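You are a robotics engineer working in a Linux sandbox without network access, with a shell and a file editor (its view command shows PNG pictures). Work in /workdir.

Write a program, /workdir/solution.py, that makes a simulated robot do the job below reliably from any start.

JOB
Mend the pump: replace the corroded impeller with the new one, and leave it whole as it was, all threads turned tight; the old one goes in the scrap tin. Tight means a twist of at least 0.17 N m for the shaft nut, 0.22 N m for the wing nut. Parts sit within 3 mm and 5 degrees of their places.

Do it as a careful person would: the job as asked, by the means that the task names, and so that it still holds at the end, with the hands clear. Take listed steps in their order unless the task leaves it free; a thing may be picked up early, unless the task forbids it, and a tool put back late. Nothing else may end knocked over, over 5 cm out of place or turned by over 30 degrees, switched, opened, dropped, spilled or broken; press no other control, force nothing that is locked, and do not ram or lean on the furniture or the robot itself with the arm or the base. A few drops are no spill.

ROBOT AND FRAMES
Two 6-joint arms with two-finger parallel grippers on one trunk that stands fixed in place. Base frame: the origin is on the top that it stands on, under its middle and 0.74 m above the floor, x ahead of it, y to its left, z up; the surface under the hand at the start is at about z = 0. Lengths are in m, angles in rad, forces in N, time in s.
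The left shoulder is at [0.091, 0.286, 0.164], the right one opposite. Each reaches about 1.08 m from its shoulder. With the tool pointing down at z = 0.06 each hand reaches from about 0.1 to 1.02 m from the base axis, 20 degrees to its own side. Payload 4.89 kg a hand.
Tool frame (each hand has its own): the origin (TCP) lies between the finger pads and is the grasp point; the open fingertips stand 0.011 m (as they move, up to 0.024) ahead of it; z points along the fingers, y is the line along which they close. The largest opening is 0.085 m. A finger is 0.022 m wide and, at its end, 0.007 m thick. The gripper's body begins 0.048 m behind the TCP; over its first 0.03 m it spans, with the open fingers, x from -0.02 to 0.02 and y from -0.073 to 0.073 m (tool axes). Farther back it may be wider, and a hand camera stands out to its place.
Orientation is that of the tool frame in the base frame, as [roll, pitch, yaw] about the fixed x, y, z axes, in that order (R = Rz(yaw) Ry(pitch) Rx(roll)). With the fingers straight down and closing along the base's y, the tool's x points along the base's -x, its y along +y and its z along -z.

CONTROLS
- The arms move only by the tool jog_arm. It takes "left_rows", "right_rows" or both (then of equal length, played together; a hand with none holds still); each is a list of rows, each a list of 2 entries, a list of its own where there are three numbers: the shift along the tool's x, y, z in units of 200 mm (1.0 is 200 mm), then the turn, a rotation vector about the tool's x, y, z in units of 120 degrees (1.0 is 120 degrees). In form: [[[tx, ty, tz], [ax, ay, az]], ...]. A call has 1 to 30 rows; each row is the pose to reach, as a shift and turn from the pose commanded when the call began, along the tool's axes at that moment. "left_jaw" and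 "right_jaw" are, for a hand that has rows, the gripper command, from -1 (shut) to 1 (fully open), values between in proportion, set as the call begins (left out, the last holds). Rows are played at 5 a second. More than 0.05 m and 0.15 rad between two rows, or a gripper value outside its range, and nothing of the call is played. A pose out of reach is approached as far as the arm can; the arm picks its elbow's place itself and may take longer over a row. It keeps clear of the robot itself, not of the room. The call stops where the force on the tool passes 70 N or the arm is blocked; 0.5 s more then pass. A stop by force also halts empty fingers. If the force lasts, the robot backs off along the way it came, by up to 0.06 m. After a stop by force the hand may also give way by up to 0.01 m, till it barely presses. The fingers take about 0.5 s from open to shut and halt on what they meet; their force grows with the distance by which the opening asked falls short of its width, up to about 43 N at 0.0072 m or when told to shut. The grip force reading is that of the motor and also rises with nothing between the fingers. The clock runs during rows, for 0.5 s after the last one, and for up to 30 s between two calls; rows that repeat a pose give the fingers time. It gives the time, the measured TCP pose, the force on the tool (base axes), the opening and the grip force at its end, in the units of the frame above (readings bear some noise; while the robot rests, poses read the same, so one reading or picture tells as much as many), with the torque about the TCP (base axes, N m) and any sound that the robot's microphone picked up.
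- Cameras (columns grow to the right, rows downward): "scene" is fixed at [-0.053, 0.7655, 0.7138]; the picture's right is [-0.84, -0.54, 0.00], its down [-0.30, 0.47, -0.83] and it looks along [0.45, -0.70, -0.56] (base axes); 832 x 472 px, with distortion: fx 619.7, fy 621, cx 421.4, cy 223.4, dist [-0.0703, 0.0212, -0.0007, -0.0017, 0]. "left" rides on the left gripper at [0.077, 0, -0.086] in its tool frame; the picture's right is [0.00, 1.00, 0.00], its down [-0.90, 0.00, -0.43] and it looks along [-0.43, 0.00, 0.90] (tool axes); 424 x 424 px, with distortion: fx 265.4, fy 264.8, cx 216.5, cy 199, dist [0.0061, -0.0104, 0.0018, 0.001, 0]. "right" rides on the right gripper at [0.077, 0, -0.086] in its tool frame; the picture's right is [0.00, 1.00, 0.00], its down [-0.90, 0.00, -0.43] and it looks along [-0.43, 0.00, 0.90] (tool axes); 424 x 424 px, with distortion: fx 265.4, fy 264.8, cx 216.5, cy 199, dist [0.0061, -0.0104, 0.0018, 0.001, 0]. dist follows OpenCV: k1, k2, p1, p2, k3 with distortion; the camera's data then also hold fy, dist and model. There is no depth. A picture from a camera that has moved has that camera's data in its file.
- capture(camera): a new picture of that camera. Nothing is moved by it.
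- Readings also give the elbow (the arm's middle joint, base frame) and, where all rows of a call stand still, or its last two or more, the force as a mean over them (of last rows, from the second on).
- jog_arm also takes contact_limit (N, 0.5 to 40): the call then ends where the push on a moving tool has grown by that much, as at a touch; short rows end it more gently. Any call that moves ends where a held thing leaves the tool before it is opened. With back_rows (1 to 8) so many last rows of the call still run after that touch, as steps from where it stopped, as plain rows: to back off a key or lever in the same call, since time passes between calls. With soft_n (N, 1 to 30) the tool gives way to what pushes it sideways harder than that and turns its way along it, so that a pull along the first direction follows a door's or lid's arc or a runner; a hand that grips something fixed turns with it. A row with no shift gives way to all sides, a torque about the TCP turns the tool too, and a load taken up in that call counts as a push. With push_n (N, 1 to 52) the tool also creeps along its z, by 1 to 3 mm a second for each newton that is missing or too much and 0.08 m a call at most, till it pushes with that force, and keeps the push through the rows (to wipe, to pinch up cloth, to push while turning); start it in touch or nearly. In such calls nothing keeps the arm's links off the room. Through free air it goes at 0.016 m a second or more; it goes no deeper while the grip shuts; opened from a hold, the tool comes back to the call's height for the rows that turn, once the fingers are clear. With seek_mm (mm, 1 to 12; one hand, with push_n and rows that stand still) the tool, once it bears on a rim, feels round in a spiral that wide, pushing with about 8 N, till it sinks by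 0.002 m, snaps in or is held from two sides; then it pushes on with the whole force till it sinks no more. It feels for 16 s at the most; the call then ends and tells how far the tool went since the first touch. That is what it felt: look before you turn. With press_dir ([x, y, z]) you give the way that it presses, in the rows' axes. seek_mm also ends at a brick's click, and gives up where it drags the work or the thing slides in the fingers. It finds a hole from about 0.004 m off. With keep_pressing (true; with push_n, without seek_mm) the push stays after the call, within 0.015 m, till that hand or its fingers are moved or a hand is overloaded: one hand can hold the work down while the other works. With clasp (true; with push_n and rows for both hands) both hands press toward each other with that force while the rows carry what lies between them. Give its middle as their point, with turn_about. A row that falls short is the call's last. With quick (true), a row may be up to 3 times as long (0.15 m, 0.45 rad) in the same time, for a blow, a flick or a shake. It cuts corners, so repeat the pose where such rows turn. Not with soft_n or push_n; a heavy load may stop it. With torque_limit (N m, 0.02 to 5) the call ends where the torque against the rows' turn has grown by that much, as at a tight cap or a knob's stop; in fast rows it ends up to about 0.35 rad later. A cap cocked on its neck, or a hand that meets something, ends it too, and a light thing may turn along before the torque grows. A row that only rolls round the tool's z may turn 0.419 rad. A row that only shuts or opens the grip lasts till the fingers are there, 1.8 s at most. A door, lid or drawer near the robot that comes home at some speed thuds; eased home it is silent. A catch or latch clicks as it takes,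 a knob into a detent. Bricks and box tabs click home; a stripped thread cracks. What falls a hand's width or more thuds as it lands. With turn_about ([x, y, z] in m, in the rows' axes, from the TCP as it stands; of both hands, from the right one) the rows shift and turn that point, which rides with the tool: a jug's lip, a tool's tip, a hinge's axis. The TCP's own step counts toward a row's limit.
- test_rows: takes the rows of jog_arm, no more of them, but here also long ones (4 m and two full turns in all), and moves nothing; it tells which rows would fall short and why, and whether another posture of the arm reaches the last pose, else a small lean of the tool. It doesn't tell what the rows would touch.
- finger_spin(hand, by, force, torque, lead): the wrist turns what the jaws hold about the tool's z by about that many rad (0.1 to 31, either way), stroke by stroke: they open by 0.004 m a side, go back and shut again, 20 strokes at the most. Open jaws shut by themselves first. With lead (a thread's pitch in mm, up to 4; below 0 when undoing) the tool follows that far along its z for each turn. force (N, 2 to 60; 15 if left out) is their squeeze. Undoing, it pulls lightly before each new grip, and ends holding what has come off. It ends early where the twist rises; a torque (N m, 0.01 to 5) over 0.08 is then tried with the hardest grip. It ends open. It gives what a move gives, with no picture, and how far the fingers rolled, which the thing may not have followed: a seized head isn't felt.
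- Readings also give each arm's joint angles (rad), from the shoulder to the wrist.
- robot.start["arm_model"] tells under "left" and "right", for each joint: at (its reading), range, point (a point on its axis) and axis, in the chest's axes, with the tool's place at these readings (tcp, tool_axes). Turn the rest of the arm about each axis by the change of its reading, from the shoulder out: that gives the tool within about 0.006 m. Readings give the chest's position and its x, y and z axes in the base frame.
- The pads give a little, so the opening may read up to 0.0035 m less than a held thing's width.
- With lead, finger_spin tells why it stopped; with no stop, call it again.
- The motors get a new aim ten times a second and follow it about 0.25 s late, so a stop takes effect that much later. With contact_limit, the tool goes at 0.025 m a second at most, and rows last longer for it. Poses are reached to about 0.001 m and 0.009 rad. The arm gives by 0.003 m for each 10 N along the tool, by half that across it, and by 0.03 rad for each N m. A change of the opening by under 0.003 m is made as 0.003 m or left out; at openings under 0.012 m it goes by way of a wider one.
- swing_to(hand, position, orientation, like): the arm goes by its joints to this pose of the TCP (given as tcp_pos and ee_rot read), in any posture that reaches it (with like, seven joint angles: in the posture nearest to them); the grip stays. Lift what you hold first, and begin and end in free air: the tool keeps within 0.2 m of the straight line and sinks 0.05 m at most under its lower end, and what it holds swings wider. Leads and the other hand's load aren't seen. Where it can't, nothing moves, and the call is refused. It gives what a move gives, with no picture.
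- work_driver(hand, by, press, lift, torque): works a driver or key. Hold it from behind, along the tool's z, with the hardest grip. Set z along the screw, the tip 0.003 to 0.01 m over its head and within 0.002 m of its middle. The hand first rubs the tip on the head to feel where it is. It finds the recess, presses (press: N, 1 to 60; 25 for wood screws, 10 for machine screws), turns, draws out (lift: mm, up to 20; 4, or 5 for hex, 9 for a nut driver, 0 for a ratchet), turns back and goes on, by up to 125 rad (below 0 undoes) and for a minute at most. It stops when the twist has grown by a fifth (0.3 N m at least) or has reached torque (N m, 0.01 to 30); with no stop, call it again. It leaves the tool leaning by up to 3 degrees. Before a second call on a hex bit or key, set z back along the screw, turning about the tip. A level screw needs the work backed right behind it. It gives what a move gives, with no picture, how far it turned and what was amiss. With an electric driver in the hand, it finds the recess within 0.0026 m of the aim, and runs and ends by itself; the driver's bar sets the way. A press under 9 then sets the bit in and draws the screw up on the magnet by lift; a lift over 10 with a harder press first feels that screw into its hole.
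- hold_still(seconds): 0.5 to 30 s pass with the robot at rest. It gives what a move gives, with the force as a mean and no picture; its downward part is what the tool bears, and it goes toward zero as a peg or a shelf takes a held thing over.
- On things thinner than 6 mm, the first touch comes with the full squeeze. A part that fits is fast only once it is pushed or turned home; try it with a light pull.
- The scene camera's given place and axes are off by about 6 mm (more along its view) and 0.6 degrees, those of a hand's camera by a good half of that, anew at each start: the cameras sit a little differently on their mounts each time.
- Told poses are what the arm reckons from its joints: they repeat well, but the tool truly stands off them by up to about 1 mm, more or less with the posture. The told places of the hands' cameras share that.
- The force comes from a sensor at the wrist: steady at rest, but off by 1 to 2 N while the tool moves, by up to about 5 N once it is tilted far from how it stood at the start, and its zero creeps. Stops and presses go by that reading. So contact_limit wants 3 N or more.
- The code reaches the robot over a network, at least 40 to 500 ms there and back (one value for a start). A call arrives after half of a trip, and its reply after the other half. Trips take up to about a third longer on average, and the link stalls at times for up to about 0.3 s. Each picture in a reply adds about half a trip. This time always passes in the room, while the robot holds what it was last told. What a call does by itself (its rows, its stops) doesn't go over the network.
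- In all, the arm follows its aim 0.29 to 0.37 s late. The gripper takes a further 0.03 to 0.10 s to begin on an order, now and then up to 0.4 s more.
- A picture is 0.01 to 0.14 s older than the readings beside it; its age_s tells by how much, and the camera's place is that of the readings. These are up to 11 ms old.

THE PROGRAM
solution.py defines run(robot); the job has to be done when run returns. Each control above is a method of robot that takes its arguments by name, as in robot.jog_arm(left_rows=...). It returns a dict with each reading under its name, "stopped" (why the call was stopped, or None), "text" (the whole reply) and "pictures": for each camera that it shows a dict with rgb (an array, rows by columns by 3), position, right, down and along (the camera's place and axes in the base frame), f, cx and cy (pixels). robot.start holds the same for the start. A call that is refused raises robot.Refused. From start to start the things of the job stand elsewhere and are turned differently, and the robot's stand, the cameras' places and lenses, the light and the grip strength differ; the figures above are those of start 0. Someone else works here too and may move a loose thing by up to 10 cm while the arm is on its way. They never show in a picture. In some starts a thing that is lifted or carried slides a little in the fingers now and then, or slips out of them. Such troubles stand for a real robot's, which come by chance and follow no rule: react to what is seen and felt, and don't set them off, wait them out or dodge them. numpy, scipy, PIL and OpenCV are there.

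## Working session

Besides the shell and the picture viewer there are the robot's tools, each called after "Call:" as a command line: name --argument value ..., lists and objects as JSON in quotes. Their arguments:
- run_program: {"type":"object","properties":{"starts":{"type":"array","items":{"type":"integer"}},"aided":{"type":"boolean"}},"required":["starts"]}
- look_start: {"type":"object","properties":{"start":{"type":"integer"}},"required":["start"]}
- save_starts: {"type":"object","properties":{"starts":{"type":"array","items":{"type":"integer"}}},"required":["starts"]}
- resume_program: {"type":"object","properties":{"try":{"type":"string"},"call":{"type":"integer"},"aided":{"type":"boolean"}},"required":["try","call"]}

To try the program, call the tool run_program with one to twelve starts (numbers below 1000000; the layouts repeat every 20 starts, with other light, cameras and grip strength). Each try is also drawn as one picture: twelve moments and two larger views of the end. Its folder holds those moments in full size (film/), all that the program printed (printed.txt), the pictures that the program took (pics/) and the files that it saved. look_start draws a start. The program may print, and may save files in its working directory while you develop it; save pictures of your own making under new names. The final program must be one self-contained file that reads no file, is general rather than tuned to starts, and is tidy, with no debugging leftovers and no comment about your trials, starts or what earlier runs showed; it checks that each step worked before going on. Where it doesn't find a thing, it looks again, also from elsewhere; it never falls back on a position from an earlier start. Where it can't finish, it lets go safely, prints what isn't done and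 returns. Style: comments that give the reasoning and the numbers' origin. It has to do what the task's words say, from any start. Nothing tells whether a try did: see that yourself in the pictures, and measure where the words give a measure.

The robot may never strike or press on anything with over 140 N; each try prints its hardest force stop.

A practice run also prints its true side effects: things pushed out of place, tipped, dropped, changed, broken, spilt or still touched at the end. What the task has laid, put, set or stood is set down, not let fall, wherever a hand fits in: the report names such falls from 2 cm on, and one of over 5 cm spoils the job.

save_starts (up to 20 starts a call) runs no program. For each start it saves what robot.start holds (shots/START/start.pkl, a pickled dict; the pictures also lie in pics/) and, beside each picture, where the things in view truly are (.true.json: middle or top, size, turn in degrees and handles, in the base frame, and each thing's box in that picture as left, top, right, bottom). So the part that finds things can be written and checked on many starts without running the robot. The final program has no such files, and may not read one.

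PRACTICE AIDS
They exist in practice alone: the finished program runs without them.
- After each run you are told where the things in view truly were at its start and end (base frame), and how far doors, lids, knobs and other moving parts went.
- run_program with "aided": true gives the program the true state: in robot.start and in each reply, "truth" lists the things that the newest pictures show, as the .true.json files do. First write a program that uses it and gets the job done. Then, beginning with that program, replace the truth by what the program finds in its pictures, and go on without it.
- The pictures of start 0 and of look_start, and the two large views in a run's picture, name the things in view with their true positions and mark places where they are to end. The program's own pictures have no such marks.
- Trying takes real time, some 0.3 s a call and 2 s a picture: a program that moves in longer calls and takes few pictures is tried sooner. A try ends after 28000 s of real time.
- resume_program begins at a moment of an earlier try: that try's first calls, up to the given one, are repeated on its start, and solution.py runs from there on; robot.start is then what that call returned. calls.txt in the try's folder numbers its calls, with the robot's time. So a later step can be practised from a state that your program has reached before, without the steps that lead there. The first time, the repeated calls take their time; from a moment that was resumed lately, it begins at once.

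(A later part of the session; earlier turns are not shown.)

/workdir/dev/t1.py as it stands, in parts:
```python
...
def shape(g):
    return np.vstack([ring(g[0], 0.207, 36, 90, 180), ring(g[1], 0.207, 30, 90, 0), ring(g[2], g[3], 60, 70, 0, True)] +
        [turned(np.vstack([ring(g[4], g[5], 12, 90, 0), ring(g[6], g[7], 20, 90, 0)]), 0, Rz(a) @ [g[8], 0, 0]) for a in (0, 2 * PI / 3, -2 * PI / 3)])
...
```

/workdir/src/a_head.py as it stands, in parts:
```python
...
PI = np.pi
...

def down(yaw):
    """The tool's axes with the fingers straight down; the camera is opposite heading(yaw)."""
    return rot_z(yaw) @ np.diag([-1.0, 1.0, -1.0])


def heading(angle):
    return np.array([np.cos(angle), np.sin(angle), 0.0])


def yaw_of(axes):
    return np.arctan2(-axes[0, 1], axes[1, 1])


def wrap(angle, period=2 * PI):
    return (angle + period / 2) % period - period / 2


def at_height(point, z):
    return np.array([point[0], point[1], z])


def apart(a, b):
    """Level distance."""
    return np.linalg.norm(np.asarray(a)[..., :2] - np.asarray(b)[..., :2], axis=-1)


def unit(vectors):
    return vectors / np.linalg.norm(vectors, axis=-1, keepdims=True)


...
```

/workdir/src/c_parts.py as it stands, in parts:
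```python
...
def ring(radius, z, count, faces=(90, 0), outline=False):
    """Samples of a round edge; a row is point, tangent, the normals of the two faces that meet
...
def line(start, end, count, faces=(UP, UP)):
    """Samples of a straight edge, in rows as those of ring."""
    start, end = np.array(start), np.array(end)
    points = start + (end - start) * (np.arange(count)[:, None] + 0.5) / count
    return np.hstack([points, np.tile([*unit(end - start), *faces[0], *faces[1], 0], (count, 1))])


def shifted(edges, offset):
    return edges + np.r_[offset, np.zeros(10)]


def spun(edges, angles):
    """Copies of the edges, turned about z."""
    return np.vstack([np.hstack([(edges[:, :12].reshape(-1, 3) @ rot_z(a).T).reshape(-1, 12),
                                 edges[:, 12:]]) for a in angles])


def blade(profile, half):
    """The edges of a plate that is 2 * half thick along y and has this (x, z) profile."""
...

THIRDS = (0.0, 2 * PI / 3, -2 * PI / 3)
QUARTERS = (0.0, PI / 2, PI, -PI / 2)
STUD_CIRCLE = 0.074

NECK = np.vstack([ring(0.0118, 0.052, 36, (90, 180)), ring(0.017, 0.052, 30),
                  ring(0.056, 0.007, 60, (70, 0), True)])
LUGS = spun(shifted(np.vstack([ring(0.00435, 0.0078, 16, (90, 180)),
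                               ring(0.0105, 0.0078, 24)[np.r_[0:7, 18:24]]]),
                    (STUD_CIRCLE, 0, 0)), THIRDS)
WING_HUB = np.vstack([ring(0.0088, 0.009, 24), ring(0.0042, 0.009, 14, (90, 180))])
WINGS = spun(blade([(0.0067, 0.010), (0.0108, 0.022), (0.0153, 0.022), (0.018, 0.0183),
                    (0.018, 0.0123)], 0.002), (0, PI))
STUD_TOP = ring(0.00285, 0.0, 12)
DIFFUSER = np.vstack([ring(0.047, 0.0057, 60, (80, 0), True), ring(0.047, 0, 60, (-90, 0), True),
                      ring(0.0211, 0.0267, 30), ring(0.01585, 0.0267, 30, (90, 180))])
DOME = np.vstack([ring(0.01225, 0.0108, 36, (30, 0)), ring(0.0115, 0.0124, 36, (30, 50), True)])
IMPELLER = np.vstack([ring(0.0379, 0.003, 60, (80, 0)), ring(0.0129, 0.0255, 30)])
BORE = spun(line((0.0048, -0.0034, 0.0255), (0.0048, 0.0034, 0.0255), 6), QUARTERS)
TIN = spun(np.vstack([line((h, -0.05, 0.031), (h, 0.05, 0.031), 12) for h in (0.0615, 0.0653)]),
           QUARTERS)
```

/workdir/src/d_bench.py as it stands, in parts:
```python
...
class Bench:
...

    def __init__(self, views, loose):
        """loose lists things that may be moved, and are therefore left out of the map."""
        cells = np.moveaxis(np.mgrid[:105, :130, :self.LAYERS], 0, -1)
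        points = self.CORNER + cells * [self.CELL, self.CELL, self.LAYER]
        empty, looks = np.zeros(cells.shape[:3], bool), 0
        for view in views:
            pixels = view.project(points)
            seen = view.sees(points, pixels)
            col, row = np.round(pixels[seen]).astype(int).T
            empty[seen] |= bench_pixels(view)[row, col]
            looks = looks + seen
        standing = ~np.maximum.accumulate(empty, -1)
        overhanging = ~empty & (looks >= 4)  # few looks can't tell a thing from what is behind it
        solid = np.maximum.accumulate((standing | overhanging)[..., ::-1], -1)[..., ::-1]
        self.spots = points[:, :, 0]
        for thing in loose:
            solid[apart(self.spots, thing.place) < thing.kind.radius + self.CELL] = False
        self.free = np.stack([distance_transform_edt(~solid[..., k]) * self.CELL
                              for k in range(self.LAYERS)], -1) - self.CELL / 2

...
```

View /workdir/tmp/m2.png

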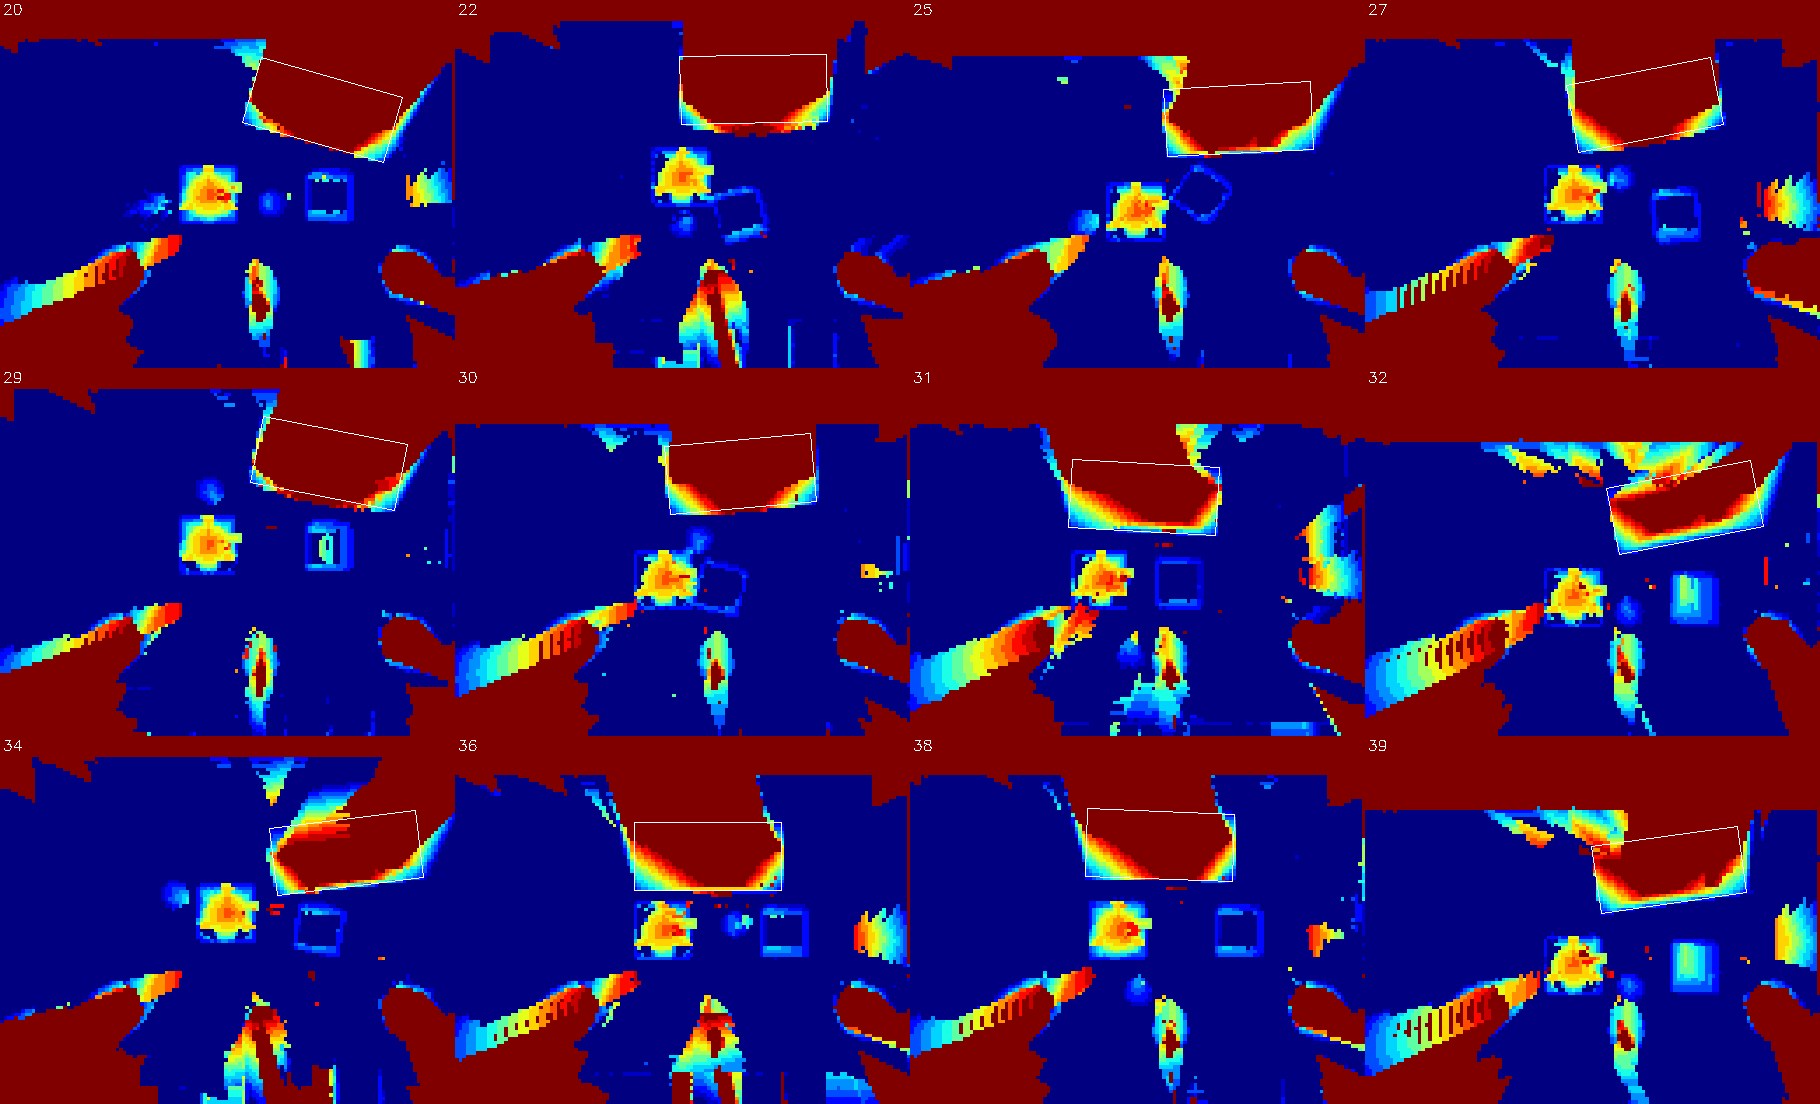

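```bash
cd /workdir; python - <<'E'
s=open('src/d_bench.py').read()
s=s.replace('''    def __init__(self, views, loose):''','''    def __init__(self, views, pump, loose):''')
s=s.replace('''        empty, looks = np.zeros(cells.shape[:3], bool), 0
''','''        empty = np.zeros(cells.shape[:3], bool)
''').replace('''            looks = looks + seen
''','').replace('''        overhanging = ~empty & (looks >= 4)  # few looks can't tell a thing from what is behind it
''','''        # Only the pump is seen from enough sides to make out what overhangs, as its spout does.
        overhanging = ~empty & (apart(points, pump) < 0.125) & (points[..., 2] < 0.19)
''')
open('src/d_bench.py','w').write(s)
s=open('src/c_parts.py').read()
s=s[:s.index('THIRDS =')]+'''THIRDS = (0.0, 2 * PI / 3, -2 * PI / 3)
QUARTERS = (0.0, PI / 2, PI, -PI / 2)
STUD_CIRCLE = 0.074
NO_EDGES = np.zeros((0, 13))


@dataclass(eq=False)
class Kind:
    """A kind of thing, as measured in close pictures and by touch; heights are over its foot."""
    name: str
    outline: np.ndarray  # level edges, by which it is searched for
    marks: np.ndarray    # further edges, which tell how it is turned
    period: float        # the turn after which it looks the same; 0 if it is round
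    radius: float
    height: float
    grip: float = 0.0    # height of the TCP that holds it
    width: float = 0.0   # what the fingers close on
    opening: float = 0.0  # opening that clears it but not yet its neighbours
    seat: float = 0.0    # height of its foot in the pump
    entry: float = 0.0   # how far over the seat its foot meets the studs or the shaft

    @property
    def edges(self):
        return np.vstack([self.outline, self.marks])


@dataclass(eq=False)
class Thread:
    """How a nut is run along its thread."""
    pitch: float
    stroke: float  # the turn of one stroke
    grip: float    # height of the TCP that turns it tight
    start: float   # how far over the seat its foot rests before the thread takes
    tight: float   # the twist that the job asks for, N m


WING_NUT = Kind(
    "wing nut",
    np.vstack([ring(0.0088, 0.009, 24), ring(0.0042, 0.009, 14, (90, 180))]),
    spun(blade([(0.0067, 0.010), (0.0108, 0.022), (0.0153, 0.022), (0.018, 0.0183),
                (0.018, 0.0123)], 0.002), (0, PI)),
    period=PI, radius=0.018, height=0.022, grip=0.0255, width=0.018, opening=0.046,
    seat=0.163, entry=0.012)
COVER = Kind(
    "cover",
    np.vstack([ring(0.0118, 0.052, 36, (90, 180)), ring(0.017, 0.052, 30),
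               ring(0.056, 0.007, 60, (70, 0), True)]),
    spun(shifted(np.vstack([ring(0.00435, 0.0078, 16, (90, 180)),
                            ring(0.0105, 0.0078, 24)[np.r_[0:7, 18:24]]]),
                 (STUD_CIRCLE, 0, 0)), THIRDS),
    period=2 * PI / 3, radius=0.085, height=0.052, grip=0.058, width=0.034, opening=0.06,
    seat=0.155, entry=0.020)
DIFFUSER = Kind(
    "diffuser plate",
    np.vstack([ring(0.047, 0.0057, 60, (80, 0), True), ring(0.047, 0.0, 60, (-90, 0), True),
               ring(0.0211, 0.0267, 30), ring(0.01585, 0.0267, 30, (90, 180))]),
    NO_EDGES,
    period=0.0, radius=0.047, height=0.027, grip=0.033, width=0.042, opening=0.062,
    seat=0.1485, entry=0.025)
SHAFT_NUT = Kind(  # its sides mirror the bench; only the dome's shoulder shows
    "shaft nut",
    np.vstack([ring(0.01225, 0.0108, 36, (30, 0)), ring(0.0115, 0.0124, 36, (30, 50), True)]),
    NO_EDGES,
    period=0.0, radius=0.0125, height=0.016, grip=0.0265, width=0.0245, opening=0.038,
    seat=0.157, entry=0.010)
IMPELLER = Kind(
    "impeller",
    np.vstack([ring(0.0379, 0.003, 60, (80, 0)), ring(0.0129, 0.0255, 30)]),
    spun(line((0.0048, -0.0034, 0.0255), (0.0048, 0.0034, 0.0255), 6), QUARTERS),
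    period=PI / 2, radius=0.038, height=0.026, grip=0.039, width=0.026, opening=0.042,
    seat=0.131, entry=0.036)
TIN = Kind(
    "scrap tin",
    spun(np.vstack([line((x, -0.05, 0.031), (x, 0.05, 0.031), 12) for x in (0.0615, 0.0653)]),
         QUARTERS),
    NO_EDGES,
    period=PI / 2, radius=0.087, height=0.031)
TIN_FLOOR = 0.004

# A wing nut is carried by its hub, which keeps it upright, but driven by the faces of its wings.
THREADS = {WING_NUT: Thread(pitch=0.00125, stroke=PI, grip=0.0375, start=0.0078, tight=0.22),
           SHAFT_NUT: Thread(pitch=0.001, stroke=4.5, grip=0.0265, start=0.0064, tight=0.17)}

# The closed pump shows its cover and, round it, the nuts' hubs and the studs' ends.
STUDS = spun(shifted(np.vstack([ring(0.0088, 0.0168, 24), ring(0.00285, 0.0198, 12)]),
                     (STUD_CIRCLE, 0, 0)), THIRDS)


@dataclass(eq=False)
class Thing:
    """One thing of the job: where its foot is now, and where it sits in the pump."""
    name: str
    kind: Kind
    place: np.ndarray
    yaw: float = 0.0
    seat: np.ndarray = None
    seat_yaw: float = 0.0
    strokes: int = 0  # for a nut: how many strokes took it off


'''
open('src/c_parts.py','w').write(s)
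E
cat > src/e_arm.py <<'E'
# ------------------------------------------------------------------------------------ motion

class Arm:
    """Drives one arm to poses given in the base frame. A pose of the hand is a place, a yaw and
    a lean about the line along which the fingers close."""

    def __init__(self, robot, side):
        self.robot, self.side, self.readings = robot, side, {}
        self.hand = 1 if side == "left" else -1  # the arms are mirror images
        self.base = at_height(robot.start["arm_model"][side]["point"][0], 0.0)
        self.lean = 0.0
        self.read(robot.start)
        self.take_measured_pose()

    def read(self, reply):
        self.readings.update(reply)
        get = lambda name: np.array(self.readings[f"{self.side}_{name}"], float)
        self.tcp, self.force, self.twist = get("tcp_pos"), get("ft_force"), get("wrist_torque")[2]
        self.axes = Rotation.from_euler("xyz", get("ee_rot")).as_matrix()
        self.opening, self.joints = float(get("gripper_width")), get("joint angles")

    def take_measured_pose(self):
        """Rows count from the commanded pose, which a stop sets to the measured one. The wrist's
        joint tells which full turn the yaw is in."""
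        self.aim, self.aim_axes = self.tcp, self.axes
        rough = self.hand * (self.joints[6] - self.joints[0])
        self.yaw = rough + wrap(yaw_of(self.axes) - rough)

    def polar(self, place):
        offset = place - self.base
        return np.arctan2(offset[..., 1], offset[..., 0]), apart(place, self.base)

    def plane(self, place):
        """The direction of the arm with its wrist over this place, which is also the yaw in the
        middle of the wrist's range. The wrist stands 0.133 m beside the plane of the arm."""
        bearing, radius = self.polar(place)
        return bearing + self.hand * np.arcsin(0.133 / np.maximum(radius, 0.134))

    def path(self, place, yaw, lean, step=0.04, turn=0.14):
        """Places, yaws and leans from the commanded pose on, swinging round the arm's base so as
        never to pass close to it."""
        start = np.array([*self.polar(self.aim), self.aim[2], self.yaw, self.lean])
        change = np.array([*self.polar(place), place[2], yaw, lean]) - start
        length = np.linalg.norm(change[:3] * [start[1] + max(change[1], 0), 1, 1])
        count = int(max(length / step, np.hypot(*change[3:]) / turn)) + 1
        bearing, radius, z, yaws, leans = (start + np.outer(np.arange(count) + 1, change / count)).T
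        places = self.base + np.c_[radius * np.cos(bearing), radius * np.sin(bearing), z]
        return list(zip(places, yaws, leans))

    def play(self, poses, opening=None, **options):
        """Goes through the poses, five a second; returns why it stopped short, or None."""
        if opening is not None:
            options[f"{self.side}_jaw"] = 2 * opening / FULLY_OPEN - 1
        for first in range(0, len(poses), 30):
            rows, turn = [], np.zeros(3)
            for place, yaw, lean in poses[first:first + 30]:
                axes = hand_axes(yaw, lean)
                short = Rotation.from_matrix(self.aim_axes.T @ axes).as_rotvec()
                long = short - 2 * PI * unit(short + 1e-12)  # the same turn, past half a circle
                turn = min(short, long, key=lambda vector: np.linalg.norm(vector - turn))
                shift = (place - self.aim) @ self.aim_axes
                rows.append([(shift / 0.2).tolist(), (turn / np.radians(120)).tolist()])
            reply = self.robot.jog_arm(**{f"{self.side}_rows": rows}, **options)
            self.read(reply)
            if reply["stopped"] or "out of reach" in reply["text"]:
                self.take_measured_pose()
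                self.lean = np.arcsin(self.axes[:, 2] @ heading(self.yaw))
                return reply["stopped"] or "out of reach"
            self.aim, self.aim_axes, self.yaw, self.lean = place, axes, yaw, lean
        return None


E
sed -i 's/^def down(yaw):/def hand_axes(yaw, lean=0.0):/; s/    """The tool.s axes with the fingers straight down; the camera is opposite heading(yaw)."""/    """The tool'"'"'s axes with the fingers down. The camera is on the side opposite heading(yaw);\n    a lean swings the fingertips towards that heading."""/; s/    return rot_z(yaw) @ np.diag(\[-1.0, 1.0, -1.0\])/    return rot_z(yaw) @ rot([0.0, -lean, 0.0]) @ np.diag([-1.0, 1.0, -1.0])/' src/a_head.py; sed -n 18,45p src/a_head.py; grep -n "out of reach" -r runs/*/printed.txt | head -3; grep -rn "left the tool" runs/*/printed.txt | head -3
```

```text
class GiveUp(Exception):
    """The job cannot be carried on."""


# ---------------------------------------------------------------------------------- geometry

def rot(vector):
    return Rotation.from_rotvec(vector).as_matrix()


def rot_z(angle):
    return rot(angle * UP)


def hand_axes(yaw, lean=0.0):
    """The tool's axes with the fingers down. The camera is on the side opposite heading(yaw);
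    a lean swings the fingertips towards that heading."""
    return rot_z(yaw) @ rot([0.0, -lean, 0.0]) @ np.diag([-1.0, 1.0, -1.0])


def heading(angle):
    return np.array([np.cos(angle), np.sin(angle), 0.0])


def yaw_of(axes):
    return np.arctan2(-axes[0, 1], axes[1, 1])


runs/003_start0/printed.txt:22:   TEXT ['right hand out of reach, approached as far as the arm can: row 3 (row 3: joint 6 at its end (1 is at the shoulder); short by 0.002 m and 0.14 rad)']
runs/006_start0/printed.txt:20:   TEXT ['right hand out of reach, approached as far as the arm can: row 2 (row 2: the arm would meet the other arm; short by 0.016 m and 0.0 rad)']
runs/006_start0/printed.txt:21:   TEXT ['right hand out of reach, approached as far as the arm can: row 1 (row 1: the arm would meet the other arm; short by 0.043 m and 0.0 rad)']
runs/005_start2/printed.txt:36:up t=68.4 right p [0.4145 0.1001 0.2232] rot [-3.138, 0.003, -1.566] F [ 0.4 -0.5 -0.2] T [ 0.08  0.04 -0.01] w 0.0 gf 25.4 q [ 0.757  0.325  0.     1.51   1.84   1.571 -0.817] stopped stopped in row 2 (right hand): the held thing left the tool; the commanded pose is now the measured one
runs/005_start3/printed.txt:26:up t=45.5 right p [0.3643 0.1505 0.2206] rot [-3.137, 0.002, -1.569] F [ 0.  -0.5 -0.2] T [0.08 0.   0.  ] w 0.0 gf 23.4 q [ 0.874  0.367  0.     1.459  1.831  1.574 -0.7  ] stopped stopped in row 2 (right hand): the held thing left the tool; the commanded pose is now the measured one
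```

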